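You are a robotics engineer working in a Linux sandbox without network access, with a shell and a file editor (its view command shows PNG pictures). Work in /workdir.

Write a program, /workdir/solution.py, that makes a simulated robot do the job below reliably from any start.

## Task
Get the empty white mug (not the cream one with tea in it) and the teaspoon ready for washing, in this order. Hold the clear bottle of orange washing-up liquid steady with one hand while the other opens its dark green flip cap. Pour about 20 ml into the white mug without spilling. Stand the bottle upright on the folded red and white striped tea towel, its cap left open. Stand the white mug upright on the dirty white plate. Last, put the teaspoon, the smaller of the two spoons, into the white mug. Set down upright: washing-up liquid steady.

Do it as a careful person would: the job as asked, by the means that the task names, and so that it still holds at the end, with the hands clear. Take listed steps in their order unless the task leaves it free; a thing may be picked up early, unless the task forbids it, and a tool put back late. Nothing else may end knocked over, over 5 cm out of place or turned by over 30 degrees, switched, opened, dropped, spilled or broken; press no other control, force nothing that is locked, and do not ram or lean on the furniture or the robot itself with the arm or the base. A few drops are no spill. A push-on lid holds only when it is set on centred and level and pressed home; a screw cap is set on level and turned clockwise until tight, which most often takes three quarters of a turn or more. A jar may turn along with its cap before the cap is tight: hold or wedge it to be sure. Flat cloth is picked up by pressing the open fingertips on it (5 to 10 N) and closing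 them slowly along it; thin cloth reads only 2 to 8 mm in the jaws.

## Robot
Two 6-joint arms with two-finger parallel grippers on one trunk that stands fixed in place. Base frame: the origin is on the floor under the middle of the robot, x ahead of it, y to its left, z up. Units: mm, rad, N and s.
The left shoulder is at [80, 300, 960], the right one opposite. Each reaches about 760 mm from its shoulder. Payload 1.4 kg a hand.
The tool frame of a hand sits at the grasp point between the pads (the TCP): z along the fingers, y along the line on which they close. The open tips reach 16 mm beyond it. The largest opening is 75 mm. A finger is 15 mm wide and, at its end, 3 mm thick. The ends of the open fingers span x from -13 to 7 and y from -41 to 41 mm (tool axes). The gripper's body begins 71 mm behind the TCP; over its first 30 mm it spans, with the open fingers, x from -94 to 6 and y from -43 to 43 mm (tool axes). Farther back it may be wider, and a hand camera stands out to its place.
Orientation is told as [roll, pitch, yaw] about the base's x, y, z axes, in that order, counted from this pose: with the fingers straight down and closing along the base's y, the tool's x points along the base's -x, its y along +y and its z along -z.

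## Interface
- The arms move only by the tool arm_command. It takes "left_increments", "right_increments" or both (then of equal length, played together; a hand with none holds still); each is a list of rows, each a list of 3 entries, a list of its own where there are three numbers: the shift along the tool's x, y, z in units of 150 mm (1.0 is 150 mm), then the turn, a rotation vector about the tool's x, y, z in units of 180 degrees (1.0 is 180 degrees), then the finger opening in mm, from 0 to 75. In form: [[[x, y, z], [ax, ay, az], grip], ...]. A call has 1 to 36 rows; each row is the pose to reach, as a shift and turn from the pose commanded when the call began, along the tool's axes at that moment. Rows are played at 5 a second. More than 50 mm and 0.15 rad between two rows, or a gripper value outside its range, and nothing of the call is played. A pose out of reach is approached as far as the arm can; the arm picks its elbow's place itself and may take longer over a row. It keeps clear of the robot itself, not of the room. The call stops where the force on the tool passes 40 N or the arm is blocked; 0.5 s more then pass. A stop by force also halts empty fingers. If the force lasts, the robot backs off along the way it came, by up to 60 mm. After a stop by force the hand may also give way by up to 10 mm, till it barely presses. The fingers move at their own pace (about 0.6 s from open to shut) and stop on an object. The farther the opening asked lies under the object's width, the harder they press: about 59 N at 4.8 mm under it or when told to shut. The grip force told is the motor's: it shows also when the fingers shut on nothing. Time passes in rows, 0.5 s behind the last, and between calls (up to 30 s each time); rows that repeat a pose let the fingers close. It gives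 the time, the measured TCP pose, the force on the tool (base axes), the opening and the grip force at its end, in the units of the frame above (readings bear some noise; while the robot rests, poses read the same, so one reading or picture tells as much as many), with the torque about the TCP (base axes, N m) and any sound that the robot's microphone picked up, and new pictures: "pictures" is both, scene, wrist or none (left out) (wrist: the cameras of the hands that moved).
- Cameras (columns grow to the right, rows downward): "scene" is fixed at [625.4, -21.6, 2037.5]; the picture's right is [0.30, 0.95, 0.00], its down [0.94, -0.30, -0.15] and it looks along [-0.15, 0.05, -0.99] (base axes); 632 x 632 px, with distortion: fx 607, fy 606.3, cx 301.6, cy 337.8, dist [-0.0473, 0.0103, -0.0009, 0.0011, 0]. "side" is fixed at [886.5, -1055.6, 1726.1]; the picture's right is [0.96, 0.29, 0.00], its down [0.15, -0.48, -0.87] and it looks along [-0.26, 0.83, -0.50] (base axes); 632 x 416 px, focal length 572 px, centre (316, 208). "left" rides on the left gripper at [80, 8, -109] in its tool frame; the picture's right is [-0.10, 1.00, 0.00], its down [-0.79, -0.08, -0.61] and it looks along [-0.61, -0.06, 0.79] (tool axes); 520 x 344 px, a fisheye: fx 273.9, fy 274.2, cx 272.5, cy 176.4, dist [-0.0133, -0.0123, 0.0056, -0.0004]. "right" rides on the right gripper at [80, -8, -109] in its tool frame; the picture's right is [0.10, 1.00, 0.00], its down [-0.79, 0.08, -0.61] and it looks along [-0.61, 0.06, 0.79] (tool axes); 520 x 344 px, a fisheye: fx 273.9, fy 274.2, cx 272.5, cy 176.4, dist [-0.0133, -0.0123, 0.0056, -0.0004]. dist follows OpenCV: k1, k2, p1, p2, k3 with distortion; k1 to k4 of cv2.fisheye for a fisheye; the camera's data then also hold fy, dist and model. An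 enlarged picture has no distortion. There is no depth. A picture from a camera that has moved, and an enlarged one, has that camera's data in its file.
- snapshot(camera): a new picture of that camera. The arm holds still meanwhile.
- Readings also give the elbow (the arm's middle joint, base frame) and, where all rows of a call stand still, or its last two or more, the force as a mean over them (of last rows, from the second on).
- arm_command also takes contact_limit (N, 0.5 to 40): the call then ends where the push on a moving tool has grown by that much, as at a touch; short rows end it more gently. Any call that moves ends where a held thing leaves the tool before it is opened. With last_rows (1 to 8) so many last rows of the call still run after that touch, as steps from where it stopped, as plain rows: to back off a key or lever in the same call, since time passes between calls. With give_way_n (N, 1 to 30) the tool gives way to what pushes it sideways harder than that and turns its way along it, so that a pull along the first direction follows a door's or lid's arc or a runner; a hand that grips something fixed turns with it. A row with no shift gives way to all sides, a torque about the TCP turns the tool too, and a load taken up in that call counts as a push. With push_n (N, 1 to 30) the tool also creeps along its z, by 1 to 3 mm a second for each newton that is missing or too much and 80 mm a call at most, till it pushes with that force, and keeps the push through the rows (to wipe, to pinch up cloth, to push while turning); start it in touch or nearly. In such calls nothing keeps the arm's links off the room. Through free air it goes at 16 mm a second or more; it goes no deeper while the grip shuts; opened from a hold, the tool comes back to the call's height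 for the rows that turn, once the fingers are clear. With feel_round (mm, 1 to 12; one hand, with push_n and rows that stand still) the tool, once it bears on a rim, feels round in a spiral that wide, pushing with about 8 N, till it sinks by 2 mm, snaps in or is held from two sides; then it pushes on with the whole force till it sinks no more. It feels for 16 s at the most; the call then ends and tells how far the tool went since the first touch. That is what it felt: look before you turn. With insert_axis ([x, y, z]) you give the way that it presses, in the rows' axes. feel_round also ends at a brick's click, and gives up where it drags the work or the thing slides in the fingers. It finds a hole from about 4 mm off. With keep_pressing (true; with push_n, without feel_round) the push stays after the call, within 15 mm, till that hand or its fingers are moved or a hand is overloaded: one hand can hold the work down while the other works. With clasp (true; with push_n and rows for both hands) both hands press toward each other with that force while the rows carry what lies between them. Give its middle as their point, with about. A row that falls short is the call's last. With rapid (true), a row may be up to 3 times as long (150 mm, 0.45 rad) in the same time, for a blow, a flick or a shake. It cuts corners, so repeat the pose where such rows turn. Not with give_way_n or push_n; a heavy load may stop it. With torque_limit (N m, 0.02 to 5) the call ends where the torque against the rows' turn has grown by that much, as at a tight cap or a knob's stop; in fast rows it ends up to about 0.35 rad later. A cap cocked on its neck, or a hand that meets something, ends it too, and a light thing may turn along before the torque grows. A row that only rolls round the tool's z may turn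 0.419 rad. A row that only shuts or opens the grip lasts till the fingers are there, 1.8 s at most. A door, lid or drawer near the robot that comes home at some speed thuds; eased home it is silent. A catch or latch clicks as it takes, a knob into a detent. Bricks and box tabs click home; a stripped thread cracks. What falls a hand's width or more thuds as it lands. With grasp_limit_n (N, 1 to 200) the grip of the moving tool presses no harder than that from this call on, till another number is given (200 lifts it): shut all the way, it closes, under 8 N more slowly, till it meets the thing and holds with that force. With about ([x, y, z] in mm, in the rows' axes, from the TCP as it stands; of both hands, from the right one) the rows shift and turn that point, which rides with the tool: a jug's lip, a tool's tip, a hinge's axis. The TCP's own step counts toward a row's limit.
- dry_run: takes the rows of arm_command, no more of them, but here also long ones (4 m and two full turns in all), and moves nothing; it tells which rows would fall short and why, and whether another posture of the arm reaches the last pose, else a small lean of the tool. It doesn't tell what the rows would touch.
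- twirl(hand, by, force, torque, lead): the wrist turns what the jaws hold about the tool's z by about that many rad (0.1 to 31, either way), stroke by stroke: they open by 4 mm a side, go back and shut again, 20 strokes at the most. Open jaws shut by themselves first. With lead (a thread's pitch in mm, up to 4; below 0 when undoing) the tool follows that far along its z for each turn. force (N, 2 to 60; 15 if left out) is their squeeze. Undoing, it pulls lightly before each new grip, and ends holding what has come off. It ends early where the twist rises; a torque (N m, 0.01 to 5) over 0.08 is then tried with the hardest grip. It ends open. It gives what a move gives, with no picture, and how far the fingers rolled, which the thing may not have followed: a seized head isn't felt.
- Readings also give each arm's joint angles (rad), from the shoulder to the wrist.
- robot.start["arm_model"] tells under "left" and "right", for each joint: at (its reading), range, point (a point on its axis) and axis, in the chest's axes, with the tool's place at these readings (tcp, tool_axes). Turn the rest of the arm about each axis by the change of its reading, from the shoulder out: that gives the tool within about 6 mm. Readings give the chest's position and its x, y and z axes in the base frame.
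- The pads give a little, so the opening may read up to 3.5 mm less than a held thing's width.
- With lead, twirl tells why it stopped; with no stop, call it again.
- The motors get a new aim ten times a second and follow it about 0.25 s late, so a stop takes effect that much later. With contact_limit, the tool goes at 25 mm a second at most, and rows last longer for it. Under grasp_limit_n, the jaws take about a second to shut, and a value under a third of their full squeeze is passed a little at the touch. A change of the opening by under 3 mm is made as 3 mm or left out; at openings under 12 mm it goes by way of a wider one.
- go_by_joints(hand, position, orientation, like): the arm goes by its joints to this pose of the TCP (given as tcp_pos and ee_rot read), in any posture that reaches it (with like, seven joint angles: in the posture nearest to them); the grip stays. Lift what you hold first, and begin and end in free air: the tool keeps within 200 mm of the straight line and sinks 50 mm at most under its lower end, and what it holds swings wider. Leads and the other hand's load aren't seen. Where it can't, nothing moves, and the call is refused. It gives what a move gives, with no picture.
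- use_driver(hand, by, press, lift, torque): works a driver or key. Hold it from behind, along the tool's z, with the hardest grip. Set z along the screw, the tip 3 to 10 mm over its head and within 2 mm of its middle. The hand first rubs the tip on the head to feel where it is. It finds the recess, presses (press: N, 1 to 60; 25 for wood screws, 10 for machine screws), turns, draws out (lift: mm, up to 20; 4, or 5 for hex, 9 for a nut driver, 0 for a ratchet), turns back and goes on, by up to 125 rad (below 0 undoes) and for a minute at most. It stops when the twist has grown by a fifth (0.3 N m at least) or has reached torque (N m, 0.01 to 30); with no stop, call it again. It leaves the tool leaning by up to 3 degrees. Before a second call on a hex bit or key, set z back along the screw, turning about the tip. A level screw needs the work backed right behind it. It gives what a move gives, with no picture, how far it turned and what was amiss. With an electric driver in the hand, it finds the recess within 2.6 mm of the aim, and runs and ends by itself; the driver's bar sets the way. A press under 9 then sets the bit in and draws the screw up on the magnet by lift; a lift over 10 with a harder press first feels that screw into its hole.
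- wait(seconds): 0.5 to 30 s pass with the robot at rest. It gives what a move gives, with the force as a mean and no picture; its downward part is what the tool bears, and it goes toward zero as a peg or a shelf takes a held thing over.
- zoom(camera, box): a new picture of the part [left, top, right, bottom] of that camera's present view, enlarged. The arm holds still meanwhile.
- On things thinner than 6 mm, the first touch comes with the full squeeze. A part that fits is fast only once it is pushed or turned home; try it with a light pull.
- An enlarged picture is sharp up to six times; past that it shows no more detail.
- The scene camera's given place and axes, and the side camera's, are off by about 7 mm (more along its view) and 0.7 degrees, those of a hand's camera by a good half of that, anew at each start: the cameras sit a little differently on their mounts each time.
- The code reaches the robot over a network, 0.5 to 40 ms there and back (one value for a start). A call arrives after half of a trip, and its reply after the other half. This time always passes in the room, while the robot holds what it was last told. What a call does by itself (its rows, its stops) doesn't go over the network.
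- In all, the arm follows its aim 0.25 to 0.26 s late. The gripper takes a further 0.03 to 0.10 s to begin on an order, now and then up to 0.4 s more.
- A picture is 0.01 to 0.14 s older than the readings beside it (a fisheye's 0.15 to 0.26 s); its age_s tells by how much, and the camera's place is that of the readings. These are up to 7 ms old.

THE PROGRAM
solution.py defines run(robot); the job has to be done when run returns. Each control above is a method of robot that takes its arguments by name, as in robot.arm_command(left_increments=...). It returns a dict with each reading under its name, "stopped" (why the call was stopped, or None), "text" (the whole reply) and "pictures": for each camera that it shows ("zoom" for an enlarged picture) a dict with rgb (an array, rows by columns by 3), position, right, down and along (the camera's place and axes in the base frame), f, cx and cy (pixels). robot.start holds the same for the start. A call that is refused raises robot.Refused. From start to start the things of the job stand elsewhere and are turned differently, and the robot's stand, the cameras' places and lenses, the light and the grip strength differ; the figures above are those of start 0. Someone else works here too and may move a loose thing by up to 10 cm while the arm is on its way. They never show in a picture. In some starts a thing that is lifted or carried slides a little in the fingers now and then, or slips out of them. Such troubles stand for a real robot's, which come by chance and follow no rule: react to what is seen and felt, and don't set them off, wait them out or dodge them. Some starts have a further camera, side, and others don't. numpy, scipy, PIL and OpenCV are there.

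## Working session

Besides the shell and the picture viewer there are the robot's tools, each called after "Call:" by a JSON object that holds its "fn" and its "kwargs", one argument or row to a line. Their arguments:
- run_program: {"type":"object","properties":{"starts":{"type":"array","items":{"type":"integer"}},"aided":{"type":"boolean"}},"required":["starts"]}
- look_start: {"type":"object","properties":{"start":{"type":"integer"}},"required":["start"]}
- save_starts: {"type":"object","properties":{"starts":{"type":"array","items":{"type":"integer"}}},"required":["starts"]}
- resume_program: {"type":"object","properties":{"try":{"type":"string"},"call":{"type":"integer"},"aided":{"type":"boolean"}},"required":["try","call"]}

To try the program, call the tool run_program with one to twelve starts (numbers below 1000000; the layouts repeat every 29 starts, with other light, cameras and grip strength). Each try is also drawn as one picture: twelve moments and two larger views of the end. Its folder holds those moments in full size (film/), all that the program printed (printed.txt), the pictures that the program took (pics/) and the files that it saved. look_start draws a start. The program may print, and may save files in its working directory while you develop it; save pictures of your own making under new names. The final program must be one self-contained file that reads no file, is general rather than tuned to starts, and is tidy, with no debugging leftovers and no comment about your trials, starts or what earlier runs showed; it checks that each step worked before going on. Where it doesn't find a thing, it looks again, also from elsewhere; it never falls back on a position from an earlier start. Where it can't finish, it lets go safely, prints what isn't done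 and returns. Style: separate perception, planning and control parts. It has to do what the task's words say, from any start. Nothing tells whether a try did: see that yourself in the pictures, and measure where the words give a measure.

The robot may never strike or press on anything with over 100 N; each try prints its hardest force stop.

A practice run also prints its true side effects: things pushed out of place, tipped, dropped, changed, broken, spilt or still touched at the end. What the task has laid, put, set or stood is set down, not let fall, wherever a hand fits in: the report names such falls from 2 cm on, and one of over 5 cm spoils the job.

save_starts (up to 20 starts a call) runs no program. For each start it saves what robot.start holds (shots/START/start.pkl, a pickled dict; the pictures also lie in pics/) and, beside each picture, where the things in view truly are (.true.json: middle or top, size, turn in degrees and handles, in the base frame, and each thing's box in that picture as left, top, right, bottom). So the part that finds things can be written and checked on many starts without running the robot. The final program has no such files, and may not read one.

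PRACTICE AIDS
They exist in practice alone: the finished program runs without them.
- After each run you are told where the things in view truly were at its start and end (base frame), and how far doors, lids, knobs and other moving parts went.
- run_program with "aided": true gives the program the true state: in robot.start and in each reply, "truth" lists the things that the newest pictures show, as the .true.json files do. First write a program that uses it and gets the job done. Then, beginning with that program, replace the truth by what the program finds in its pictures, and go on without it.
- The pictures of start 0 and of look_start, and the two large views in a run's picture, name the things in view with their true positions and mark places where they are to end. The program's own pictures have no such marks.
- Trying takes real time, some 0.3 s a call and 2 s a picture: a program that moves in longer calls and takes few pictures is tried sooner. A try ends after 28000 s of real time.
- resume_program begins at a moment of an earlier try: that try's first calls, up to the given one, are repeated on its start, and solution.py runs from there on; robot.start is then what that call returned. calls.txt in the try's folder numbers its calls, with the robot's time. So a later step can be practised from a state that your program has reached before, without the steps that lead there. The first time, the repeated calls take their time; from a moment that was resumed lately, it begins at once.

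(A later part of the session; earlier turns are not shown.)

```bash
cd /workdir && sed -n 420,670p src/20_perception.py
```

```text
    standing_out = np.minimum(top - left, 0.4).mean(-1) + np.minimum(top - right, 0.4).mean(-1)
    return Sighting(turned[np.argmax(view.agreement(sides, turned, 2.0) + standing_out)], mug.score)


def measure_spoon(view, guess):
    return view.fit(strokes(spoon_corners(), 130), guess, spread(5, yaw=0.06))


def spoon_in_mug_score(view, mug):
    """How well the best of the ways in which a spoon can lean in the mug fits the picture."""
    toward, skew, lean = np.array(list(product(rad(np.arange(0, 360, 2)), rad(np.arange(-25, 26, 5)),
                                               rad([10, 17, 24, 31])))).T
    poses = (mug @ turn("z", toward) @ shift(MUG_BORE - 1, 0, MUG_HEIGHT) @ turn("z", skew)
             @ turn("y", lean - np.pi / 2))
    handle = strokes([(-45, 2.3, 0), (12, 4.4, 0), (32, 4.4, 0)], 24, closed=False)
    return view.agreement(np.vstack([handle, handle * [1, -1, 1]]), poses, 1.5).max()


def mug_floor(view, mug):
    """Points of the mug's floor that the camera sees through its mouth."""
    points = transform(mug, np.vstack([ring(radius, MUG_FLOOR + 4) for radius in (8, 16, 22, 28)]))
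    in_mouth = along_sight(view, points, place_of(mug)[2] + MUG_HEIGHT)
    return points[length(in_mouth - place_of(mug)[:2]) < MUG_BORE - 4]


def outline_of(part, view, pose):
    """What a thing, or the bottle's shut cap, is known by where it is expected."""
    outline = {"bottle": lambda: np.vstack([flank_outline(view, pose), collar_side_outline(view, pose)[::2]]),
               "cap": lambda: np.vstack([collar_side_outline(view, pose), lid_side_outline(view, pose)]),
               "towel": lambda: strokes(towel_corners(), 96), "spoon": lambda: strokes(spoon_corners(), 130),
               "mug": rim_outline, "plate": plate_outline}[part]()
    return outline[view.shows(transform(pose, outline[:, 0]))]


def shadow_of(view, balls):
    """The cells that these balls (x, y, z, radius) hide from the camera."""
    eye, shadow = place_of(view.camera), np.zeros(GRID.shape[:2], np.uint8)
    for ball, centre in zip(balls, cells(along_sight(view, balls[:, :3]))):
        gain = (eye[2] - WORKTOP) / (eye[2] - ball[2])
        cv2.circle(shadow, np.int32(centre), int((ball[3] + 20) * gain / CELL), 1, -1)
    return shadow


def unhidden(view, points, balls):
    return look_up(shadow_of(view, balls), cells(along_sight(view, points))) == 0


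def hull_of(name, pose):
    """Points whose convex hull holds a thing."""
    points = {"bottle": np.vstack([bottle_body(), ring(32, LID_TOP)]),
              "mug": np.vstack([ring(MUG_RADIUS, 0), ring(MUG_RADIUS, MUG_HEIGHT), [(80, 0, 20), (80, 0, 85)]]),
              "plate": ring(PLATE_RADIUS, PLATE_RIM), "towel": towel_corners() * 1.03, "spoon": spoon_corners()}[name]
    return transform(pose, points)


# --- What the robot knows of the room


@dataclass
class Scene:
    """The job's things, and for each cell its distance to other things and to the bare worktop's border."""
    poses: dict = field(default_factory=dict)
    lid_angle: float = 0.0
    liquid_in_mug: bool = False
    spoon_in_mug: bool = False
    clutter: np.ndarray = None
    bare: np.ndarray = None

    def distance(self, name, other):
        return length(place_of(self.poses[name] - self.poses[other])[:2])

    def supported(self, pose):
        """The pose, upright, at the height of what lies under it."""
        heights = [height for name, height in SUPPORT_HEIGHT.items()
                   if length(place_of(pose - self.poses[name])[:2]) < 75]
        return standing(*place_of(pose)[:2], yaw_of(pose), WORKTOP + max(heights, default=0))


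class Calibration:
    """A Kalman filter for the scene camera's offset and for the zeros of both arms' joints."""

    OFFSET, ZEROS = np.array([20.0, 20.0]), np.array([0.015, 0.02, 0.02, 0.045, 0.045, 0.045])
    THING = spread(3.0, 1.0, 0.03, 0.005)
    DRIFT, GATE = 0.2, 45.0

    def __init__(self, models):
        self.models = models
        self.covariance = np.diag(np.concatenate([self.OFFSET, self.ZEROS, self.ZEROS]) ** 2)
        for model in models:
            model.offset, model.zero = np.zeros(3), np.zeros(6)

    def slots(self, model):
        return 2 + 6 * self.models.index(model) + np.arange(6)

    def loosen(self, model, share=1.0):
        """The zeros change a little with the arm's posture."""
        self.covariance[self.slots(model), self.slots(model)] += (share * self.DRIFT * self.ZEROS) ** 2

    def effects(self, model, joints, point):
        """How each unknown shifts and turns a point that rides with the hand."""
        effects = np.eye(6, 14) * [[1], [1], [0], [0], [0], [0]]
        effects[:, self.slots(model)] = model.jacobian(joints, transform(inverse(model.pose(joints)), point)).T
        return effects

    def doubt(self, model, joints, point):
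        """The covariance of the twist by which a thing at that point may seem to be off."""
        effects = self.effects(model, joints, point)
        return effects @ self.covariance @ effects.T + self.THING

    def learn(self, model, joints, sighting, held=False):
        """Take in a sighting of a standing thing by the hand's camera, or of a held one by the scene camera.
        Gives the twist by which the thing itself is taken to be off, or None for a sighting that cannot be."""
        effects = self.effects(model, joints, sighting.centre) * (1 if held else -1)
        expected = effects @ self.covariance @ effects.T + self.THING
        weights = np.linalg.solve(np.eye(6) + sighting.information @ expected, sighting.information)
        if sighting.twist @ weights @ sighting.twist > self.GATE:
            return None
        gain = self.covariance @ effects.T @ weights
        change = gain @ sighting.twist
        self.covariance -= gain @ effects @ self.covariance
        for each in self.models:
            each.offset = each.offset + [*change[:2], 0]
            each.zero = each.zero + change[self.slots(each)]
        return self.THING @ weights @ sighting.twist


class Eyes:
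    """Takes the pictures and keeps the scene and the calibration up to date."""

    LEAST_SCORE = {"plate": 0.4, "towel": 0.6, "bottle": 0.38, "mug": 0.55, "spoon": 0.42}
    # How a thing is spotted in an overview and measured in an enlarged picture, and the height to centre that on.
    CLOSE_LOOKS = {"bottle": (spot_bottle, measure_bottle, 150), "mug": (spot_mug, measure_mug, 70),
                   "spoon": (spot_spoon, measure_spoon, 0)}

    def __init__(self, link, arms):
        self.link, self.arms = link, arms
        self.scene, self.scores = Scene(), {}
        self.overview = View(link.readings["pictures"]["scene"])
        self.calibration = Calibration([arm.model for arm in arms])
        self.lenses = {arm: link.readings["pictures"][arm.side] for arm in arms}
        self.mounts = {arm: self.find_mount(arm, self.lenses[arm]) for arm in arms}

    @staticmethod
    def find_mount(arm, picture):
        """The hand camera's true pose in the tool's frame, from where it sees the fingers."""
        told = inverse(arm.nominal.pose(arm.joints)) @ camera_pose(picture)
        fingers = View(picture, told).fit(finger_outline(arm.gap), np.eye(4), spread(4, 4, 0.007, 0.007))
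        return inverse(fingers.pose) @ told if fingers.score > 0.4 else told

    def picture(self, camera):
        return self.link.call("snapshot", camera=camera)["pictures"][camera]

    def close_up(self, point, radius=100):
        return View(self.link.call("zoom", camera="scene", box=self.overview.box(point, radius))["pictures"]["zoom"])

    def hand_view(self, arm, point=None, radius=42):
        """What a hand's camera sees once the arm is at rest; enlarged round a point if one is given."""
        self.link.call("wait", seconds=0.5)
        camera = arm.pose @ self.mounts[arm]
        if point is None:
            return View(self.picture(arm.side), camera)
        box = View(self.lenses[arm], camera).box(point, radius)
        return View(self.link.call("zoom", camera=arm.side, box=box)["pictures"]["zoom"], camera)

    def renew_overview(self):
        self.overview = View(self.picture("scene"))

    def forget_calibration(self):
        self.calibration = Calibration(self.calibration.models)

    def note(self, name, sighting):
        """Take a sighting into the scene if it is good enough, and tell whether it is."""
        if sighting.score < self.LEAST_SCORE[name]:
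            return False
        self.scene.poses[name], self.scores[name] = sighting.pose, sighting.score
        if sighting.lid is not None:
            self.scene.lid_angle = sighting.lid
        return True

    def measure(self, name, guess, arm=None):
        _, measure, height = self.CLOSE_LOOKS[name]
        point = transform(guess, height * UP)
        return measure(self.close_up(point) if arm is None else self.hand_view(arm, point, 100), guess)

    def find(self, name, arm=None):
        """Look for a thing where it was last and then all over, from above or with a hand's camera."""
        scene, view = self.scene, self.overview if arm is None else self.hand_view(arm)
        if name not in self.CLOSE_LOOKS:
            return self.note(name, {"plate": find_plate, "towel": find_towel}[name](view))
        sightings = [self.measure(name, scene.poses[name])] if name in scene.poses and arm is None else []
        if not sightings or sightings[0].score < 0.85 * self.scores[name]:
            spot = self.CLOSE_LOOKS[name][0]
            sightings += [self.measure(name, scene.supported(guess), arm) for guess in spot(view, scene.poses)]
        return bool(sightings) and self.note(name, max(sightings, key=lambda sighting: sighting.score))

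    def map_worktop(self, robot_balls):
        """Note what else is on the worktop, and where it is bare."""
        view, worktop = self.overview, find_worktop(self.overview)
        open_to_view = shadow_of(view, robot_balls) == 0
        clutter = find_clutter(view, (worktop > 10) & open_to_view & beside(view, self.scene.poses))
        bare = (worktop > 0) & open_to_view & view.shows(grid_points(0)) & ~clutter
        self.scene.clutter, self.scene.bare = (np.float32(ndimage.distance_transform_edt(region) * CELL)
                                               for region in (~clutter, bare))

    def look_into_mug(self, robot_balls):
        """Note whether the spoon is in the mug, and liquid, as far as its floor shows."""
        mug = self.scene.poses["mug"]
        view = self.close_up(transform(mug, 70 * UP))
        floor, rim = mug_floor(view, mug), transform(mug, ring(MUG_RADIUS - 1.6, MUG_HEIGHT))
        floor, rim = (points[unhidden(view, points, robot_balls)] for points in (floor, rim))
        if len(floor) > 10 and len(rim) > 10:
            tint = np.median(warmth(view.colours(floor))) - np.median(warmth(view.colours(rim)))
            self.scene.liquid_in_mug = tint > 0.15
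        self.scene.spoon_in_mug = len(rim) > 40 and spoon_in_mug_score(view, mug) > 0.5

    def confirm(self, name, robot_balls):
        """Make sure that what the robot does not hide of a thing is still where it was in the overview."""
        view, pose = View(self.picture("scene")), self.scene.poses[name]
        outline = outline_of(name, view, pose)
        outline = outline[unhidden(view, transform(pose, outline[:, 0]), robot_balls)]
        if len(outline) > 15 and view.agreement(outline, pose, 1.5) < 0.5 * self.overview.agreement(outline, pose, 1.5):
            raise Trouble(f"the {name} has been moved")

    def watch_pouring(self, arm):
        """Look from above at the mug and at the tilted bottle's cap beside it."""
        bottle = arm.pose @ inverse(arm.grasp)
        view = self.close_up((transform(bottle, COLLAR_TOP * UP) + transform(self.scene.poses["mug"], MUG_HEIGHT * UP)) / 2)
        mug = view.fit(rim_outline(), self.scene.poses["mug"], spread(4))
        if mug.score < 0.25:
            raise Trouble("the mug is not where it was")
        self.scene.poses["mug"] = mug.pose
        cap = view.fit(np.vstack([cap_outline(view, bottle), lid_outline(view, bottle, self.scene.lid_angle)]), bottle,
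                       spread(7, 5, 0.04, 0.04))
        if cap.score < 0.25:
            raise Trouble("the bottle's cap is not where it should be")
        arm.grasp = inverse(shift(*cap.twist[:2]) @ bottle) @ arm.pose

    def sight(self, arm, part):
        """Look at a standing thing with a hand's camera, and bring hand and thing into agreement."""
        name = "bottle" if part == "cap" else part
        pose = self.scene.poses[name]
        view = self.hand_view(arm, transform(pose, 207 * UP) if part == "cap" else None)
        outline = outline_of(part, view, pose)
        self.calibration.loosen(arm.model)
        seen = view.fit(outline, pose, self.calibration.doubt(arm.model, arm.joints, middle_of(outline, pose)))
        error = self.calibration.learn(arm.model, arm.joints, seen) if seen.score > 0.3 else None
        if error is None:
            raise Trouble(f"the {arm.side} hand does not see the {part} where it was")
        self.scene.poses[name] = nudged(pose, seen.centre, error * [1, 1, 1, 0, 0, 1])
```

```bash
cd /workdir && cat src/30_planning.py
```

```text
# ======================================================================================
# Planning: which hand takes a thing how, where it goes, and by which way
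# ======================================================================================

CLUTTER_HEIGHT, LIFT = 105.0, 32.0
LEAST_ROOM, AMPLE_ROOM = 7.0, 30.0
OPENING = {"bottle": 75.0, "mug": 32.0, "spoon": 27.0}
LID_OPENING, LID_LIFT = 60.0, rad(40)
LID_MOVES = ("poised", "pinch", "lifted", "behind", "swept", "withdrawn")
TIP_CORNER = shift(7.0, 0.0, 16.0)
# The height that a hand aims at to look at a thing, and its pitch then.
VIEWS = {"bottle": (135, rad(25)), "mug": (MUG_HEIGHT, rad(58)), "plate": (PLATE_RIM, rad(62)), "spoon": (5, rad(65))}

# Things as obstacles: upright prisms round a line, as (from, to, hollow radius, thickness, bottom, top).
PRISMS = {
    "bottle": [((-19, 0), (19, 0), 0, 23, 0, 182), ((0, 0), (0, 0), 0, 18, 182, 223)],
    "open lid": [((0, 14), (0, 30), 0, 13, 210, 236)],
    "mug": [((0, 0), (0, 0), 37.7, 2, 0, MUG_HEIGHT), ((40, 0), (70, 0), 0, 8, 0, 87)],
    "plate": [((0, 0), (0, 0), 85, 15, 0, PLATE_RIM), ((0, 0), (0, 0), 0, 75, 0, PLATE_WELL)],
    "towel": [((0, 0), (0, 0), 0, 90, 0, TOWEL_HEIGHT)] + [((-68, y), (68, -y), 0, 17, 0, TOWEL_HEIGHT)
                                                          for y in (-68, 68)],
    "spoon": [((-62, 0), (58, 0), 0, 12, 0, 14)],
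}

# Whatever moves is a set of balls (x, y, z, radius).
BALLS = {
    "bottle": np.array([(x, 0, z, 23) for x in (-19, 19) for z in (20, 55, 90, 125, 160)]
                       + [(0, 0, 200, 18), (0, 27, 222, 14)]),
    "mug": np.array([(*point, 15) for z in (14, 48, 81) for point in ring(25, z, 6)]
                    + [(60, 0, 35, 18), (60, 0, 68, 18)]),
    "spoon": np.array([(-66, 0, 3, 4), (-40, 0, 5, 4), (-15, 0, 9, 4), (10, 0, 12, 4), (44, 0, 12, 13), (64, 0, 10, 6)]),
}
FINGER = np.array([(x, radius, z, radius) for z, radius, xs in
                   ((14, 2, (5, -3)), (0, 3, (4, -14)), (-20, 5.5, (1.5, -15, -30)), (-38, 8, (-1, -25, -48)),
                    (-57, 11, (-4, -30, -56, -83))) for x in xs])
HAND = np.array([(x, y, -81, 10) for x in (-4, -30, -57, -84) for y in (-33, 0, 33)]
                + [(-44, 0, -118, 31), (-44, 0, -166, 42), (-80, 0, -101, 19),
                   (30, 0, -112, 8), (55, 0, -117, 8), (88, 8, -121, 17), (88, -8, -121, 17)])
LINKS = {1: np.array([(0, 0, z, 44) for z in (150, 205, 264)]),
         2: np.array([(0, 0, z, 42) for z in (55, 110, 160, 205)]),
         3: np.array([(0, 0, 0, 48)]),
         4: np.array([(-40, 0, 0, 38)])}
MAST = np.array([(-30, 0, z, 45) for z in range(950, 1600, 50)], float)


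def placed(pose, balls):
    centres = transform(pose, balls[:, :3])
    return np.concatenate([centres, np.broadcast_to(balls[:, 3:], centres.shape[:-1] + (1,))], -1)


def arm_balls(model, joints, opening, load=None):
    """The arm, fingers first, with a load of (name, grasp)."""
    frames = model.frames(joints)
    finger = FINGER + [0, opening / 2, 0, 0]
    parts = [placed(frames[-1], np.vstack([finger, finger * [1, -1, 1, 1], HAND]))]
    parts += [placed(frames[index], balls) for index, balls in LINKS.items()]
    if load is not None:
        parts.append(placed(frames[-1] @ inverse(load[1]), BALLS[load[0]]))
    return np.concatenate(parts, -2)


def prism_distance(sideways, height, bottom, top):
    upward = np.maximum(height - top, bottom - height)
    return np.hypot(np.maximum(sideways, 0), np.maximum(upward, 0)) + np.minimum(np.maximum(sideways, upward), 0)


def ball_distance(balls, others):
    """The least gap between two sets of balls."""
    a, b = balls[..., :3], others[..., :3]
    squares = (a * a).sum(-1)[..., None] + (b * b).sum(-1)[..., None, :] - 2 * a @ np.swapaxes(b, -1, -2)
    return (np.sqrt(abs(squares)) - balls[..., 3:] - others[..., None, :, 3]).min((-1, -2))


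def grasps_of(name):
    """The ways to hold a thing, as tool poses in its frame, and what each costs."""
    if name == "bottle":
        ways = [(turn("z", end) @ shift(-4, 0, height) @ pointing(skew, rad(pitch)),
                 (height - 134) / 80 + pitch / 30 + 2 * abs(skew))
                for end, (height, pitch), skew in
                product((0, np.pi), ((134, 0), (144, 0), (144, 6)), rad([0, -10, 10]))]
        ways += [(turn("z", yaw) @ shift(13 - pitch / 6, 0, COLLAR_FOOT + 5.5) @ pointing(0, rad(pitch))
                  @ inverse(TIP_CORNER), 0.6 + pitch / 100)
                 for yaw, pitch in product(rad(np.arange(0, 360, 15)), (0, 20, 40))]
    elif name == "mug":
        ways = [(turn("z", angle) @ shift(MUG_BORE + 1, side * (62 - pitch) / 3, MUG_HEIGHT - 12 - pitch / 4)
                 @ pointing(side * np.pi / 2, rad(pitch)) @ inverse(TIP_CORNER), (60 - pitch) / 50)
                for angle, side, pitch in product(rad(np.arange(60, 301, 20)), (-1, 1), (30, 40, 50, 60))]
    else:
        leanings = [(-36, 0), (-30, 10), (-30, -10), (-24, 0), (-24, 17), (-24, -17),
                    (6, 0), (6, 14), (6, -14), (6, 28), (6, -28)]
        ways = [(shift(along + 3 * np.cos(yaw), -2.5 * np.sign(lean)) @ turn("x", rad(lean))
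                 @ pointing(yaw, rad(pitch)) @ inverse(TIP_CORNER), abs(pitch - 80) / 100 + (lean / 20) ** 2)
                for (along, lean), yaw, pitch in product(leanings, (0, np.pi), (45, 55, 64, 72, 80, 88))]
    return np.array([way[0] for way in ways]), np.array([way[1] for way in ways])


def by_collar(grasp):
    return place_of(grasp)[..., 2] > COLLAR_FOOT


def poised(name, hand):
    """Where the hand waits before it closes in on a thing, and where it withdraws to."""
    back, up = {"bottle": (48, 0), "mug": (0, 48), "spoon": (0, 35), "spoon in mug": (40, 25)}[name]
    return shift(z=up) @ hand @ shift(z=-back)


def lid_moves(bottle, yaw):
    """The hand poses of LID_MOVES, from the yaw given in the bottle's frame: the lid is pinched and
    lifted, and then swept over with one finger."""
    aim = pointing(yaw, rad(6))
    reach = 9 + 5 * np.maximum(-np.sin(yaw), 0)
    pinch = shift(reach * np.cos(yaw), reach * np.sin(yaw) - 1.6, COLLAR_TOP + 3.5) @ aim @ inverse(TIP_CORNER)
    finger = shift(-7, np.sign(np.cos(yaw)) * LID_OPENING / 2, -5)
    behind, swept = (shift(0, y, COLLAR_TOP + 14) @ aim @ finger for y in (-22, 40 - 12 * abs(np.sin(yaw))))
    moves = [pinch @ shift(z=-42), pinch, hinged(LID_LIFT) @ pinch, behind, swept,
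             shift(z=22) @ swept @ shift(z=-35)]
    return bottle[..., None, :, :] @ np.stack(moves, -3)


def pouring(spot, tilt):
    """The bottle's poses at these tilts, beside a mug at spot; it tips toward the spot's -y."""
    marks = rad([0, 20, 45, 60, 72, 85, 110])
    aside = np.interp(tilt, marks, [135, 95, 48, 26, 20, 20, 21])
    height = np.interp(tilt, marks, [COLLAR_TOP + LIFT + 5, 242, 200, 162, 134, 124, 121])
    return spot[..., None, :, :] @ shift(0, aside, height) @ turn("x", tilt) @ shift(z=-COLLAR_TOP)


def spoon_in_mug(mug, toward, lean, spin, height):
    """The spoon's poses over the mug and in it, its tip that high over the floor and leaning toward a yaw."""
    hanging = turn("y", np.pi / 2 - lean) @ turn("x", spin) @ shift(-SPOON_LENGTH / 2, 0, -10)
    tips = np.stack([shift(0 * lean, 0, MUG_HEIGHT + 22), shift(36 * np.tan(lean), 0, MUG_FLOOR + height)], -3)
    return (shift(*place_of(mug)) @ turn("z", toward))[..., None, :, :] @ tips @ hanging[..., None, :, :]


@dataclass
class Choice:
    """A way to do something and its merit; -inf where there is none."""
    merit: float = -np.inf
    plan: object = None

    def __bool__(self):
        return bool(self.merit > -np.inf)


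def best_of(merits, plans):
    if not len(merits):
        return Choice()
    best = int(np.argmax(merits))
    return Choice(merits[best], plans[best])


class Planner:
    def __init__(self, scene, arms):
        self.scene, self.arms = scene, arms
        self.random = np.random.default_rng(0)

    def other(self, arm):
        return next(other for other in self.arms if other is not arm)

    # --- Room and reach

    def room(self, balls, without=(), floor=0.0):
        """The least gap between balls and the scene. floor is added to their gaps above the worktop."""
        height = balls[..., 2] - WORKTOP
        gaps = [height + floor, prism_distance(look_up(self.scene.clutter, cells(balls)), height, -500, CLUTTER_HEIGHT)]
        for name, pose in self.scene.poses.items():
            if name in without:
                continue
            local = transform(inverse(pose), balls[..., :3])
            parts = PRISMS[name] + (PRISMS["open lid"] if name == "bottle" and self.scene.lid_angle > 0 else [])
            for start, end, hollow, thickness, bottom, top in parts:
                line, point = np.subtract(end, start), local[..., :2] - start
                nearest = (point @ line / (line @ line + 1e-9)).clip(0, 1)[..., None] * line
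                sideways = abs(length(point - nearest) - hollow) - thickness
                gaps.append(prism_distance(sideways, local[..., 2], bottom or -500, top))
        return (np.min(gaps, 0) - balls[..., 3]).min(-1)

    def rate(self, arm, poses, opening, without, load=None, beside=None, least_slack=0.04, touching=False):
        """The merit of each run of hand poses [n, k, 4, 4], by its room and its slack to the joints' limits."""
        joints, slack = arm.model.solve(poses)
        merits, slack = np.full(len(poses), -np.inf), slack.min(-1) - least_slack
        for batch in np.array_split(np.flatnonzero(slack > 0), 1 + (slack > 0).sum() // 200):
            if not len(batch):
                continue
            balls = arm_balls(arm.model, joints[batch], opening, load)
            floor = touching * AMPLE_ROOM * (np.arange(balls.shape[-2]) < 2 * len(FINGER))
            room = self.room(balls, without, floor)
            if beside is not None:
                room = np.minimum(room, ball_distance(balls, beside[batch, None]))
            room = room.min(-1)
            merit = np.sqrt(room.clip(0, AMPLE_ROOM) / AMPLE_ROOM) * 2 + np.sqrt(slack[batch].clip(0, 0.3) / 0.3)
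            merits[batch] = np.where(room > LEAST_ROOM, merit, -np.inf)
        return merits

    def rate_hold(self, arm, name, hands, without=(), **options):
        """The merit of taking or leaving a standing thing with these hand poses."""
        poses = np.stack([hands, poised(name, hands), shift(z=LIFT) @ hands], 1)
        return self.rate(arm, poses, OPENING[name], (name, *without), touching=name == "spoon", **options)

    def free_spots(self, name, count, arms):
        """Poses within these arms' range in which a thing can stand on bare worktop that has been seen."""
        random = np.random.default_rng(0)
        places = GRID[::3, ::3][self.scene.bare[::3, ::3] > 15]
        places = places[np.all([length(places - arm.model.origin[:2]) < 730 for arm in arms], 0)]
        if not len(places):
            return np.zeros((0, 4, 4))
        spots = standing(*random.choice(places, count).T, random.uniform(-np.pi, np.pi, count))
        footprint = placed(spots, BALLS[name] * [1, 1, 0, 1])
        on_top = (look_up(self.scene.bare, cells(footprint)) - footprint[..., 3]).min(-1)
        return spots[(on_top > 18) & (self.room(footprint, (name,), floor=500) > 20)]

    def travel(self, name, spots):
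        """The cost of moving a thing to each spot."""
        here = self.scene.poses[name]
        return length(place_of(spots) - place_of(here)) / 600 + abs(wrap(yaw_of(spots) - yaw_of(here))) / 8

    # --- Tasks: each tells how well an arm can do it with a given grasp

    def opening(self, arm, grasp):
        """Where the bottle is to stand while the other hand opens it, and that hand's yaw in the bottle's frame."""
        if by_collar(grasp):
            return Choice()
        stations = np.concatenate([self.scene.poses["bottle"][None], self.free_spots("bottle", 5000, self.arms)])
        holding = self.rate_hold(arm, "bottle", stations @ grasp) - self.travel("bottle", stations)
        holding[0] += 0.3
        stations, holding = stations[holding > -np.inf], holding[holding > -np.inf]
        skews = rad(np.arange(-40, 41, 10))
        station, skew = (index.ravel() for index in np.indices((len(stations), len(skews))))
        yaws = (np.pi if grasp[0, 2] > 0 else 0) + skews[skew]
        holder = arm_balls(arm.model, arm.model.solve(stations @ grasp)[0], BOTTLE_THICKNESS)
        merits = self.rate(self.other(arm), lid_moves(stations[station], yaws), LID_OPENING, ("bottle",),
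                           beside=holder[station])
        merits = (merits + holding[station]) / 2 - skews[skew] ** 2
        return best_of(merits, list(zip(stations[station], yaws)))

    def pour(self, arm, grasp):
        """How the frame of pouring() is to be turned about the mug."""
        if by_collar(grasp):
            return Choice()
        spots = self.scene.poses["mug"] @ turn("z", rad(np.arange(0, 360, 6)))
        hands = pouring(spots, rad([0, 20, 45, 60, 72, 85, 106])) @ grasp
        merits = self.rate(arm, hands, BOTTLE_THICKNESS, ("bottle",), load=("bottle", grasp))
        return best_of(merits - self.travel("bottle", hands[:, 0] @ inverse(grasp)) / 2, spots)

    def standing_on(self, name, support):
        return lambda arm, grasp: self.stand(arm, grasp, name, support)

    def stand(self, arm, grasp, name, support):
        """Where the bottle is to stand on the towel, or the mug on the plate."""
        centre = self.scene.poses[support]
        shorts = np.arange(0, 43, 3) if support == "towel" else np.array([0, 8])
        short, yaw = (grid.ravel() for grid in np.meshgrid(shorts, rad(np.arange(0, 360, 4))))
        inward = arm.model.origin[:2] - place_of(centre)[:2]
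        spots = standing(*(place_of(centre)[:2] + short[:, None] * inward / length(inward)).T, yaw,
                         WORKTOP + SUPPORT_HEIGHT[support])
        merits = self.rate_hold(arm, name, spots @ grasp, least_slack=0.0 if support == "towel" else 0.04)
        return best_of(merits - short / 40 - (short / 28) ** 4 - self.travel(name, spots) / 2, spots)

    def insert(self, arm, grasp):
        """How the spoon goes into the mug: the arguments of spoon_in_mug()."""
        leanings = [(0, 0)] + list(product(rad(np.arange(0, 360, 45)), rad([10, 20])))
        ways = np.array([(*leaning, spin, height) for leaning, spin, height in
                         product(leanings, rad(np.arange(0, 360, 15)), (1.0, 12.0))])
        over, inside = np.moveaxis(spoon_in_mug(self.scene.poses["mug"], *ways.T) @ grasp, 1, 0)
        poses = np.stack([over, inside, poised("spoon in mug", inside)], 1)
        return best_of(self.rate(arm, poses, OPENING["spoon"], ("spoon",)) - 3 * ways[:, 1] ** 2 - ways[:, 3] / 30, ways)

    # --- Choosing hand and grasp

    def next_hold(self, name, task, then=None):
        """How to take a thing for a task, and if possible for the task then as well: (arm, grasp, None), or
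        (arm, grasp, spot) where it is first to be put down at spot and taken anew."""
        def worth(arm, grasp):
            merit = task(arm, grasp).merit
            return merit - 1.5 * (then is not None and merit > -np.inf and then(arm, grasp).merit < 0.3)

        def ranked(holds):
            return sorted((hold for hold in holds if hold[2] > -np.inf), key=lambda hold: -hold[2])

        grasps, costs = grasps_of(name)
        usable = ~by_collar(grasps) | (self.scene.lid_angle == 0)
        grasps, costs = grasps[usable], costs[usable]
        takes = [(arm, arm.grasp, 0.0) for arm in self.arms if arm.held == name] or ranked(
            (arm, grasp, merit) for arm in self.arms
            for grasp, merit in zip(grasps, self.rate_hold(arm, name, self.scene.poses[name] @ grasps) - costs))
        if not takes:
            raise Trouble(f"no hand can take the {name} where it is")
        worths = [worth(arm, grasp) for arm, grasp, _ in takes]
        best = np.argmax(np.add(worths, [merit for _, _, merit in takes]))
        if worths[best] < 1.0:
            uses = ranked((arm, grasp, worth(arm, grasp) - cost) for arm in self.arms
                          for grasp, cost in zip(grasps, costs))
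            uses = [use for use in uses if use[2] > worths[best] + 0.6]
            relay = self.relay(name, takes[:30], uses[:16], 1500) or self.relay(name, takes, uses[:60], 6000)
            if relay:
                return relay.plan
        if worths[best] == -np.inf:
            raise Trouble(f"no hold on the {name} would serve")
        return *takes[best][:2], None

    def relay(self, name, takes, uses, count):
        """The best spot to put a thing with one of the holds takes, so that one of the holds uses can be had."""
        best = Choice()
        for pair in product(self.arms, repeat=2):
            spots = self.free_spots(name, count, pair)
            first, second = ([hold for hold in holds if hold[0] is arm] for holds, arm in zip((takes, uses), pair))
            if first and second and len(spots):
                leaving, retaking = (np.array([self.rate_hold(arm, name, spots @ grasp, least_slack=0.08) + merit
                                               for arm, grasp, merit in holds]) for holds in (first, second))
                choice = best_of(leaving.max(0) + retaking.max(0) - self.travel(name, spots),
                                 [(*first[take][:2], spot) for take, spot in zip(leaving.argmax(0), spots)])
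                best = max(best, choice, key=lambda entry: entry.merit)
        return best

    def rest(self, arm):
        """Where the held thing can be put down."""
        spots = self.free_spots(arm.held, 6000, [arm])
        choice = best_of(self.rate_hold(arm, arm.held, spots @ arm.grasp) - 2 * self.travel(arm.held, spots), spots)
        if not choice:
            raise Trouble(f"there is no place to put the {arm.held} down")
        return choice.plan

    def viewpoint(self, arm, name, then):
        """Joint angles from which the hand's camera sees a thing from a safe distance, near the hand pose then."""
        height, best_pitch = VIEWS[name]
        yaw, pitch, distance = np.array(list(product(rad(np.arange(-180, 180, 10)), rad(np.arange(-20, 21, 10)),
                                                     (110, 150, 200, 260, 330)))).T
        hands = shift(*transform(self.scene.poses[name], height * UP)) @ pointing(yaw, best_pitch + pitch)
        joints, slack = arm.model.solve(hands @ shift(z=-distance))
        joints, costs = joints[slack > 0.05], (4 * abs(pitch) + distance / 150)[slack > 0.05]
        if not len(joints):
            return Choice()
        costs += length(joints - arm.model.solve(then)[0]) - self.clearance(arm, joints).clip(max=55) / 10
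        return best_of(-costs, joints)

    # --- Ways

    def clearance(self, arm, joints):
        """The gap between the arm, with what it holds, and everything else."""
        other = self.other(arm)
        balls = arm_balls(arm.model, joints, arm.gap, (arm.held, arm.grasp) if arm.held else None)
        robot = np.vstack([arm_balls(other.model, other.joints, other.gap), MAST])
        return np.minimum(self.room(balls, (arm.held,)), ball_distance(balls, robot))

    def free_way(self, arm, goal):
        """A joint path through free air."""
        start = arm.joints
        between = start + self.random.uniform(0, 1, (120, 1)) * (goal - start)
        raised = arm.model.solve(shift(*self.random.uniform((-120, -60, 20), (20, 60, 200), (120, 3)).T)
                                 @ arm.model.pose(between))[0]
        vias = np.vstack([raised, between + self.random.normal(0, 0.35, (120, 6)), [PARKED]])
        vias = vias[((vias > arm.model.LIMITS[0] + 0.1) & (vias < arm.model.LIMITS[1] - 0.1)).all(-1)]
        return self._way(arm, start, goal, vias, (500, 450, 350, 220, 170, 110), 45,
                         lambda joints: (joints, np.ones(len(joints))))

    def carrying_way(self, arm, start, goal):
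        """A joint path that takes the held thing, upright and low, from one raised pose to another."""
        ahead = np.arctan2(arm.grasp[1, 2], arm.grasp[0, 2])
        start, goal = (np.array([*place_of(pose), wrap(yaw_of(pose) + ahead)]) for pose in (start, goal))
        vias = start + self.random.uniform(0, 1, (300, 1)) * (goal - start)
        vias += self.random.normal(0, 1, (300, 4)) * (90, 90, 0, 0.5)
        vias[:, 2] += self.random.choice([0, 0, 15, 25], 300)
        vias = np.vstack([[end + [0, 0, rise, 0] for end in (start, goal) for rise in (25, 95, 130)], vias])

        def solve(states):
            return arm.model.solve(standing(*states[:, :2].T, states[:, 3] - ahead, states[:, 2]) @ arm.grasp)
        return self._way(arm, start, goal, vias, (1, 1, 3, 150), 24, solve)

    def _way(self, arm, start, goal, vias, weights, wanted, solve):
        """The shortest chain of straight legs that keeps the wanted gap, or less where the ends have less."""
        def gaps(states):
            joints, slack = solve(states)
            return np.where(slack > -0.03, self.clearance(arm, joints), -np.inf)

        def leg(a, b):
            return np.linspace(a, b, 2 + int(length((b - a) * weights) / 12))

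        ends, via_gaps = gaps(np.array([start, goal])), gaps(vias)
        for gap, growth in ((wanted, 0.25), (wanted * 0.6, 0.08), (LEAST_ROOM, 0.0)):
            def blocked(states):
                near_ends = (ends - 3 + growth * length((states[:, None] - [start, goal]) * weights)).min(-1)
                return gaps(states) < np.minimum(gap, near_ends)

            nodes = np.vstack([start, goal, vias[via_gaps > gap][:50]])
            costs, clear = length((nodes[:, None] - nodes) * weights) + 30, set()
            while True:
                before = dijkstra(costs, indices=1, return_predecessors=True)[1]
                chain = [0]
                while before[chain[-1]] >= 0:
                    chain.append(before[chain[-1]])
                legs = list(zip(chain, chain[1:]))
                if not legs:
                    break
                if clear.issuperset(legs):
                    return solve(np.vstack([leg(nodes[a], nodes[b]) for a, b in legs]))[0]
                for a, b in set(legs) - clear:
                    if blocked(leg(nodes[a], nodes[b])).any():
                        costs[a, b] = costs[b, a] = 0
                    else:
                        clear.add((a, b))
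        raise Trouble(f"the {arm.side} arm finds no clear way")
```

```bash
cd /workdir && cat src/40_control.py src/50_job.py
```

```text
# ======================================================================================
# Control: moving the soft arms
# ======================================================================================

BRISK, STEADY, GENTLE = 36.0, 22.0, 9.0


class Link:
    """The line to the robot; it keeps the newest readings."""

    def __init__(self, robot):
        self.robot = robot
        self.readings = dict(robot.start)

    def call(self, control, **arguments):
        try:
            reply = getattr(self.robot, control)(**arguments)
        except self.robot.Refused as refusal:
            raise Trouble(f"{control} was refused: {refusal}") from refusal
        self.readings.update(reply)
        return reply


class Arm:
    """Follows joint paths, aiming beyond them by what friction and the load take away."""

    STIFFNESS = np.array([40.0, 40.0, 40.0, 10.0, 10.0, 10.0])
    FRICTION = np.array([4.0, 9.0, 8.0, 9.0, 6.0, 6.0]) / 1000
    ROWS_PER_CALL, TURN_PER_MM = 36, 0.0036

    def __init__(self, link, side):
        self.link, self.side = link, side
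        self.nominal, self.model = (Kinematics(side, link.readings["chest position"]) for _ in range(2))
        self.aim = self.joints
        self.bias = np.zeros(6)
        self.heading = np.zeros(6)
        self.opening = 75.0
        self.weight, self.weight_centre = 0.0, np.zeros(3)
        self.held, self.grasp, self.lifted = None, None, False

    @property
    def joints(self):
        return np.delete(np.array(self.link.readings[self.side + "_joint angles"]), 2)

    @property
    def pose(self):
        return self.model.pose(self.joints)

    @property
    def gap(self):
        return self.link.readings[self.side + "_opening"]

    def sag(self, joints):
        """How far each joint gives under one newton of load."""
        return -self.model.jacobian(joints, self.weight_centre)[..., 2] / 1000 / self.STIFFNESS

    def follow(self, path, pace=STEADY, weight=None, free=True):
        """Follow a joint path. weight is the load at its end; free says that nothing is touched there."""
        path = self._paced(path, pace)
        weights = np.linspace(self.weight, self.weight if weight is None else weight, len(path) + 1)[1:]
        self.weight = weights[-1]
        self.play(path + self._lead(path) - weights[:, None] * self.sag(path))
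        if free:
            self._learn(path[-1] - self.joints)

    def trace(self, poses, pace=STEADY, **options):
        path, slack = self.model.solve(poses)
        if slack.min() < -0.12:
            raise Trouble(f"the {self.side} hand cannot reach along its way")
        self.follow(path, pace, **options)

    def glide(self, pose, pace=STEADY, **options):
        self.trace(straight(self.pose, pose), pace, **options)

    def settle(self, pose, tolerance=2.0):
        """Come to rest within tolerance of a pose in free air."""
        for _ in range(4):
            miss = inverse(self.pose) @ pose
            if length(place_of(miss)) < tolerance and length(rotation_vector(miss)) < 0.02:
                return
            self.glide(pose, GENTLE)

    def touch_down(self, pose, above, press):
        """Sink toward a pose in steps, from that far above it, till the hand is borne from below.
        It then gives up the load's weight and aims press lower than it is."""
        self.glide(shift(z=above) @ pose, GENTLE, free=False)
        lags = [place_of(self.pose - pose)[2] - above]
        for height in np.arange(above - 5, -22, -5):
            self.trace(straight(shift(z=height + 5) @ pose, shift(z=height) @ pose), GENTLE, free=False)
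            lags.append(place_of(self.pose - pose)[2] - height)
            if lags[-1] > min(lags) + 3.5 and lags[-1] > 3:
                break
        self.glide(shift(z=-press) @ self.pose, GENTLE, weight=0.0, free=False)

    def fingers(self, opening, **options):
        self.opening = float(opening)
        self._send([np.eye(4)] * 3, **options)

    def play(self, aims, rapid=False):
        """Send the motors through these joint angles, one row each where a row can step that far."""
        aims = np.vstack([self.aim, aims])
        travel, spin = self._steps(aims)
        parts = np.ceil(np.maximum(travel / 48, spin / 0.145).clip(1e-9) / (3 if rapid else 1)).astype(int)
        rows = np.concatenate([np.linspace(a, b, n + 1)[1:] for a, b, n in zip(aims, aims[1:], parts)])
        for batch in np.array_split(rows, -(-len(rows) // self.ROWS_PER_CALL)):
            self._send(inverse(self.nominal.pose(self.aim)) @ self.nominal.pose(batch), rapid=rapid)
            self.aim = batch[-1]

    def beat(self, poses):
        """Pass through these poses at five a second."""
        path = self.model.solve(poses)[0]
        self.play(path + self._lead(path) - self.weight * self.sag(path), rapid=True)

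    def _send(self, moves, **options):
        rows = [[(place_of(move) / 150).tolist(), (rotation_vector(move) / np.pi).tolist(), self.opening]
                for move in moves]
        reply = self.link.call("arm_command", **{self.side + "_increments": rows}, **options)
        if reply["stopped"]:
            self.aim = self.joints + self.bias - self.weight * self.sag(self.joints)
            raise Trouble(f"the {self.side} arm stopped: {reply['stopped']}")

    def _learn(self, miss):
        """Put a miss down to the load as far as it fits, and else to a bias of the joints."""
        if self.weight > 1:
            sag = self.sag(self.joints)
            extra = -0.6 * (sag @ miss) / (sag @ sag)
            self.weight, miss = self.weight + extra, miss + extra * sag
        self.bias += 0.5 * miss

    def _steps(self, path):
        poses = self.nominal.pose(path)
        moves = inverse(poses[:-1]) @ poses[1:]
        return length(place_of(moves)), length(rotation_vector(moves))

    def _paced(self, path, pace):
        """The path in rows of at most pace mm, eased at both ends."""
        travel, spin = self._steps(path)
        along = np.concatenate([[0], np.cumsum(np.maximum(travel, spin / self.TURN_PER_MM) + 1e-6)])
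        count = int(along[-1] / pace + 2.5) if along[-1] > 4 else 1
        speed = np.minimum(np.minimum(np.arange(count), np.arange(count)[::-1]) + 1, 3)
        marks = np.cumsum(speed) / speed.sum() * along[-1]
        return np.stack([np.interp(marks, along, joint) for joint in path.T], -1)

    def _lead(self, path):
        """The learnt bias, and a lead over friction in the way that each joint last moved."""
        last, leads = self.joints, []
        for joints in path:
            moving = abs(joints - last) > 0.0015
            self.heading = np.where(moving, np.sign(joints - last), self.heading)
            last = np.where(moving, joints, last)
            leads.append(self.bias + self.FRICTION * self.heading)
        return np.array(leads)


# ======================================================================================
# The job
# ======================================================================================

ROUNDS = 8
WEIGHT = {"bottle": 3.3, "mug": 2.6, "spoon": 0.0}
HELD_WIDTH = {"bottle": (26, 52), "mug": (1.0, 12), "spoon": (0.8, 13)}
LID_WIDTH = (24, 30.2)
DOSE, FLOW = 20.0, 8.5
READY_TILT, POURING_TILT = rad(72), rad(108)
LOOKOUTS = np.array([[swivel, 0.1, 1.2, 1.3, np.pi / 2, 0.0] for swivel in (0.4, -0.2)])


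class Job:
    def __init__(self, robot):
        self.link = Link(robot)
        self.arms = [Arm(self.link, side) for side in ("left", "right")]
        self.eyes = Eyes(self.link, self.arms)
        self.scene = self.eyes.scene
        self.planner = Planner(self.scene, self.arms)
        self.pours = 0

    def run(self):
        for arm in self.arms:
            arm.glide(shift(-30, 0, 125) @ arm.pose, BRISK)
            arm.follow(np.linspace(arm.joints, PARKED, 30), BRISK)
        for _ in range(ROUNDS):
            try:
                self.clear_hands()
                self.survey()
                if self.undone():
                    self.calibrate()
                for _ in range(8):
                    if not self.undone():
                        return
                    self.undone()[0][1]()
            except Trouble as trouble:
                print(f"Looking again, as {trouble}.")
        self.give_up()

    def give_up(self):
        try:
            self.clear_hands()
        except Trouble as trouble:
            print(f"The hands could not be cleared, as {trouble}.")
        print("Not done:", "; ".join(step for step, _ in self.undone()))

    def undone(self):
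        scene = self.scene
        steps = [("open the cap", scene.lid_angle > rad(105), self.open_cap),
                 ("pour into the mug", self.pours > 0 and scene.liquid_in_mug or self.pours > 1, self.pour),
                 ("stand the bottle on the towel", self.stands("bottle", "towel", 55),
                  lambda: self.stand("bottle", "towel")),
                 ("stand the mug on the plate", self.stands("mug", "plate", 28), lambda: self.stand("mug", "plate")),
                 ("put the teaspoon into the mug", scene.spoon_in_mug, self.put_spoon_in)]
        return [(step, action) for step, done, action in steps if not done]

    def stands(self, name, support, tolerance):
        return ({name, support} <= set(self.scene.poses) and self.holder(name) is None
                and self.scene.distance(name, support) < tolerance)

    def holder(self, name):
        return next((arm for arm in self.arms if arm.held == name), None)

    # --- The steps

    def open_cap(self):
        planner = self.planner
        holder, (station, yaw) = self.hold("bottle", planner.opening, then=planner.pour)
        if not np.allclose(station, self.scene.poses["bottle"]):
            self.set_down(holder, station)
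        opener = planner.other(holder)

        def move(name):
            return lid_moves(self.scene.poses["bottle"], yaw)[LID_MOVES.index(name)]
        opener.fingers(LID_OPENING)
        self.look_at(opener, "bottle", move("poised"))
        self.go(opener, move("poised"))
        self.eyes.sight(opener, "cap")
        opener.settle(move("poised"))
        if self.scene.lid_angle < rad(25):
            opener.glide(move("pinch"), GENTLE)
            self.eyes.sight(opener, "cap")
            opener.settle(move("pinch"), 1.2)
            opener.fingers(0)
            if not LID_WIDTH[0] < opener.gap < LID_WIDTH[1]:
                raise Trouble("the fingers missed the lid")
            opener.trace(self.scene.poses["bottle"] @ hinged(np.linspace(0, LID_LIFT, 12))
                         @ inverse(self.scene.poses["bottle"]) @ opener.pose, GENTLE, free=False)
            opener.fingers(LID_OPENING)
        opener.glide(move("behind"), GENTLE)
        opener.glide(move("swept"), GENTLE, free=False)
        opener.glide(move("withdrawn"))
        self.scene.lid_angle = rad(145)
        self.go(opener, PARKED)
        if not self.eyes.note("bottle", self.eyes.measure("bottle", self.scene.poses["bottle"])):
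            raise Trouble("the lid is not to be seen")

    def pour(self):
        arm, spot = self.hold("bottle", self.planner.pour, then=self.planner.standing_on("bottle", "towel"))
        beside = inverse(self.scene.poses["mug"]) @ spot

        def hands(tilts):
            return pouring(self.scene.poses["mug"] @ beside, np.asarray(tilts)) @ arm.grasp
        self.carry(arm, pouring(spot, np.zeros(1))[0])
        self.eyes.confirm("mug", self.robot_balls())
        try:
            arm.trace(hands(np.linspace(0, rad(58), 20)))
            self.eyes.watch_pouring(arm)
            arm.settle(hands([READY_TILT])[0], 3)
            ramp = np.linspace(READY_TILT, POURING_TILT, 4)
            self.pours, self.scene.liquid_in_mug = self.pours + 1, True
            arm.beat(hands([*ramp[1:], *[POURING_TILT] * (round(5 * DOSE / FLOW) - 3), *ramp[-2::-1]]))
        finally:
            tilt = np.arccos((arm.pose @ inverse(arm.grasp))[2, 2])
            arm.trace(hands(np.linspace(min(tilt, READY_TILT), 0, 25)))
        self.eyes.look_into_mug(self.robot_balls())

    def stand(self, name, support):
        arm, spot = self.hold(name, self.planner.standing_on(name, support))
        self.set_down(arm, spot, support)
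        self.let_go(arm)
        self.survey()

    def put_spoon_in(self):
        arm, way = self.hold("spoon", self.planner.insert)
        over, inside = spoon_in_mug(self.scene.poses["mug"], *way)
        self.carry(arm, over)
        arm.settle(over @ arm.grasp)
        self.eyes.confirm("mug", self.robot_balls())
        arm.glide(inside @ arm.grasp, GENTLE, free=False)
        arm.fingers(OPENING["spoon"])
        arm.held = None
        arm.glide(poised("spoon in mug", inside @ arm.grasp))
        self.go(arm, PARKED)
        self.survey()

    # --- Handling things

    def hold(self, name, task, then=None):
        """Get a hold that serves a task, by way of new grasps where need be. Gives the arm and the task's plan."""
        for _ in range(4):
            arm, grasp, spot = self.planner.next_hold(name, task, then)
            if not arm.held:
                self.grip(arm, name, grasp)
            if spot is not None:
                self.set_down(arm, spot)
                self.let_go(arm)
                self.survey()
            elif choice := task(arm, grasp):
                return arm, choice.plan
        raise Trouble(f"the {name} has been taken too often")

    def grip(self, arm, name, grasp):
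        def hand():
            return self.scene.poses[name] @ grasp
        arm.fingers(OPENING[name])
        self.look_at(arm, name, hand())
        self.go(arm, poised(name, hand()))
        part = "cap" if by_collar(grasp) else name
        self.eyes.sight(arm, part)
        arm.settle(poised(name, hand()))
        if name == "spoon":
            arm.touch_down(hand(), 6, 10)
        else:
            arm.glide(hand(), GENTLE)
            if name == "bottle":
                self.eyes.sight(arm, part)
            arm.settle(hand())
        arm.fingers(0)
        if not grips(arm, name):
            raise Trouble(f"the fingers missed the {name}")
        arm.held, arm.grasp, arm.lifted = name, grasp, False

    def lift(self, arm):
        if not arm.lifted:
            arm.lifted = True
            arm.weight_centre = transform(inverse(arm.grasp), 55 * UP)
            raised = shift(z=LIFT) @ self.scene.poses[arm.held] @ arm.grasp
            arm.glide(raised, GENTLE, weight=WEIGHT[arm.held])
            arm.settle(raised, 5)

    def carry(self, arm, goal):
        self.lift(arm)
        start = arm.pose @ inverse(arm.grasp)
        if arm.held == "spoon" and min(start[2, 2], goal[2, 2]) < 0.9:
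            self.go(arm, goal @ arm.grasp)
        else:
            arm.follow(self.planner.carrying_way(arm, start, goal))
        if not grips(arm, arm.held):
            raise Trouble(f"the {arm.held} has slipped")
        self.scene.poses[arm.held] = goal

    def set_down(self, arm, spot, support=None):
        self.carry(arm, shift(z=LIFT) @ spot)
        if support:
            self.eyes.confirm(support, self.robot_balls())
        arm.settle(shift(z=LIFT) @ spot @ arm.grasp, 3)
        arm.touch_down(spot @ arm.grasp, 14, 1)
        arm.lifted = False
        self.scene.poses[arm.held] = self.scene.supported(arm.pose @ inverse(arm.grasp))

    def let_go(self, arm):
        name, arm.held, arm.weight = arm.held, None, 0.0
        arm.fingers(OPENING[name])
        arm.glide(poised(name, arm.pose), GENTLE)
        self.go(arm, PARKED)

    def clear_hands(self):
        """Put down what is held and park both arms, an empty one first."""
        for arm in sorted(self.arms, key=lambda arm: arm.held is not None):
            if arm.held:
                if arm.lifted and grips(arm, arm.held):
                    self.set_down(arm, self.planner.rest(arm))
                self.let_go(arm)
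            elif length(arm.joints - PARKED) > 0.2:
                arm.fingers(arm.opening or 40 + 35 * (arm.gap > 15))
                steep = arm.pose[2, 2] < -0.35
                arm.glide(shift(z=50) @ arm.pose if steep else shift(z=12) @ arm.pose @ shift(z=-50), GENTLE)
                self.go(arm, PARKED)

    # --- Moving and looking

    def go(self, arm, goal):
        """Move through free air to joint angles or to a hand pose."""
        arm.follow(self.planner.free_way(arm, goal if goal.ndim == 1 else arm.model.solve(goal)[0]), BRISK)

    def robot_balls(self):
        return np.vstack([arm_balls(arm.model, arm.joints, arm.gap, (arm.held, arm.grasp) if arm.held else None)
                          for arm in self.arms])

    def survey(self):
        """Find the things, with both arms parked, and see what is in the mug."""
        self.eyes.renew_overview()
        for name in ("plate", "towel", "bottle", "mug"):
            self.search(name)
        self.eyes.look_into_mug(self.robot_balls())
        if self.scene.spoon_in_mug:
            self.scene.poses["spoon"] = spoon_in_mug(self.scene.poses["mug"], *np.zeros(4))[1]
        else:
            self.search("spoon")
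        self.eyes.map_worktop(self.robot_balls())

    def search(self, name):
        """Look for a thing from above, and else from the hands' lookouts, high over the worktop."""
        if self.eyes.find(name):
            return
        for arm, lookout in product(self.arms, LOOKOUTS):
            arm.follow(np.linspace(arm.joints, lookout, 30), BRISK)
            found = self.eyes.find(name, arm)
            arm.follow(np.linspace(arm.joints, PARKED, 30), BRISK)
            if found:
                return
        raise Trouble(f"the {name} is not to be seen")

    def look_at(self, arm, name, then):
        viewpoint = self.planner.viewpoint(arm, name, then)
        if not viewpoint:
            raise Trouble(f"the {arm.side} hand finds no place to look at the {name} from")
        self.go(arm, viewpoint.plan)
        self.eyes.sight(arm, name)

    def calibrate(self):
        """Bring each arm into agreement with the scene camera, by a look at the plate or the mug."""
        self.eyes.forget_calibration()
        for arm in self.arms:
            nearest = min(("plate", "mug"), key=lambda name: length(place_of(self.scene.poses[name]) - arm.model.origin))
            if self.planner.viewpoint(arm, nearest, arm.pose):
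                self.look_at(arm, nearest, arm.pose)
                self.go(arm, PARKED)


def grips(arm, name):
    return HELD_WIDTH[name][0] < arm.gap < HELD_WIDTH[name][1]


def run(robot):
    Job(robot).run()
```

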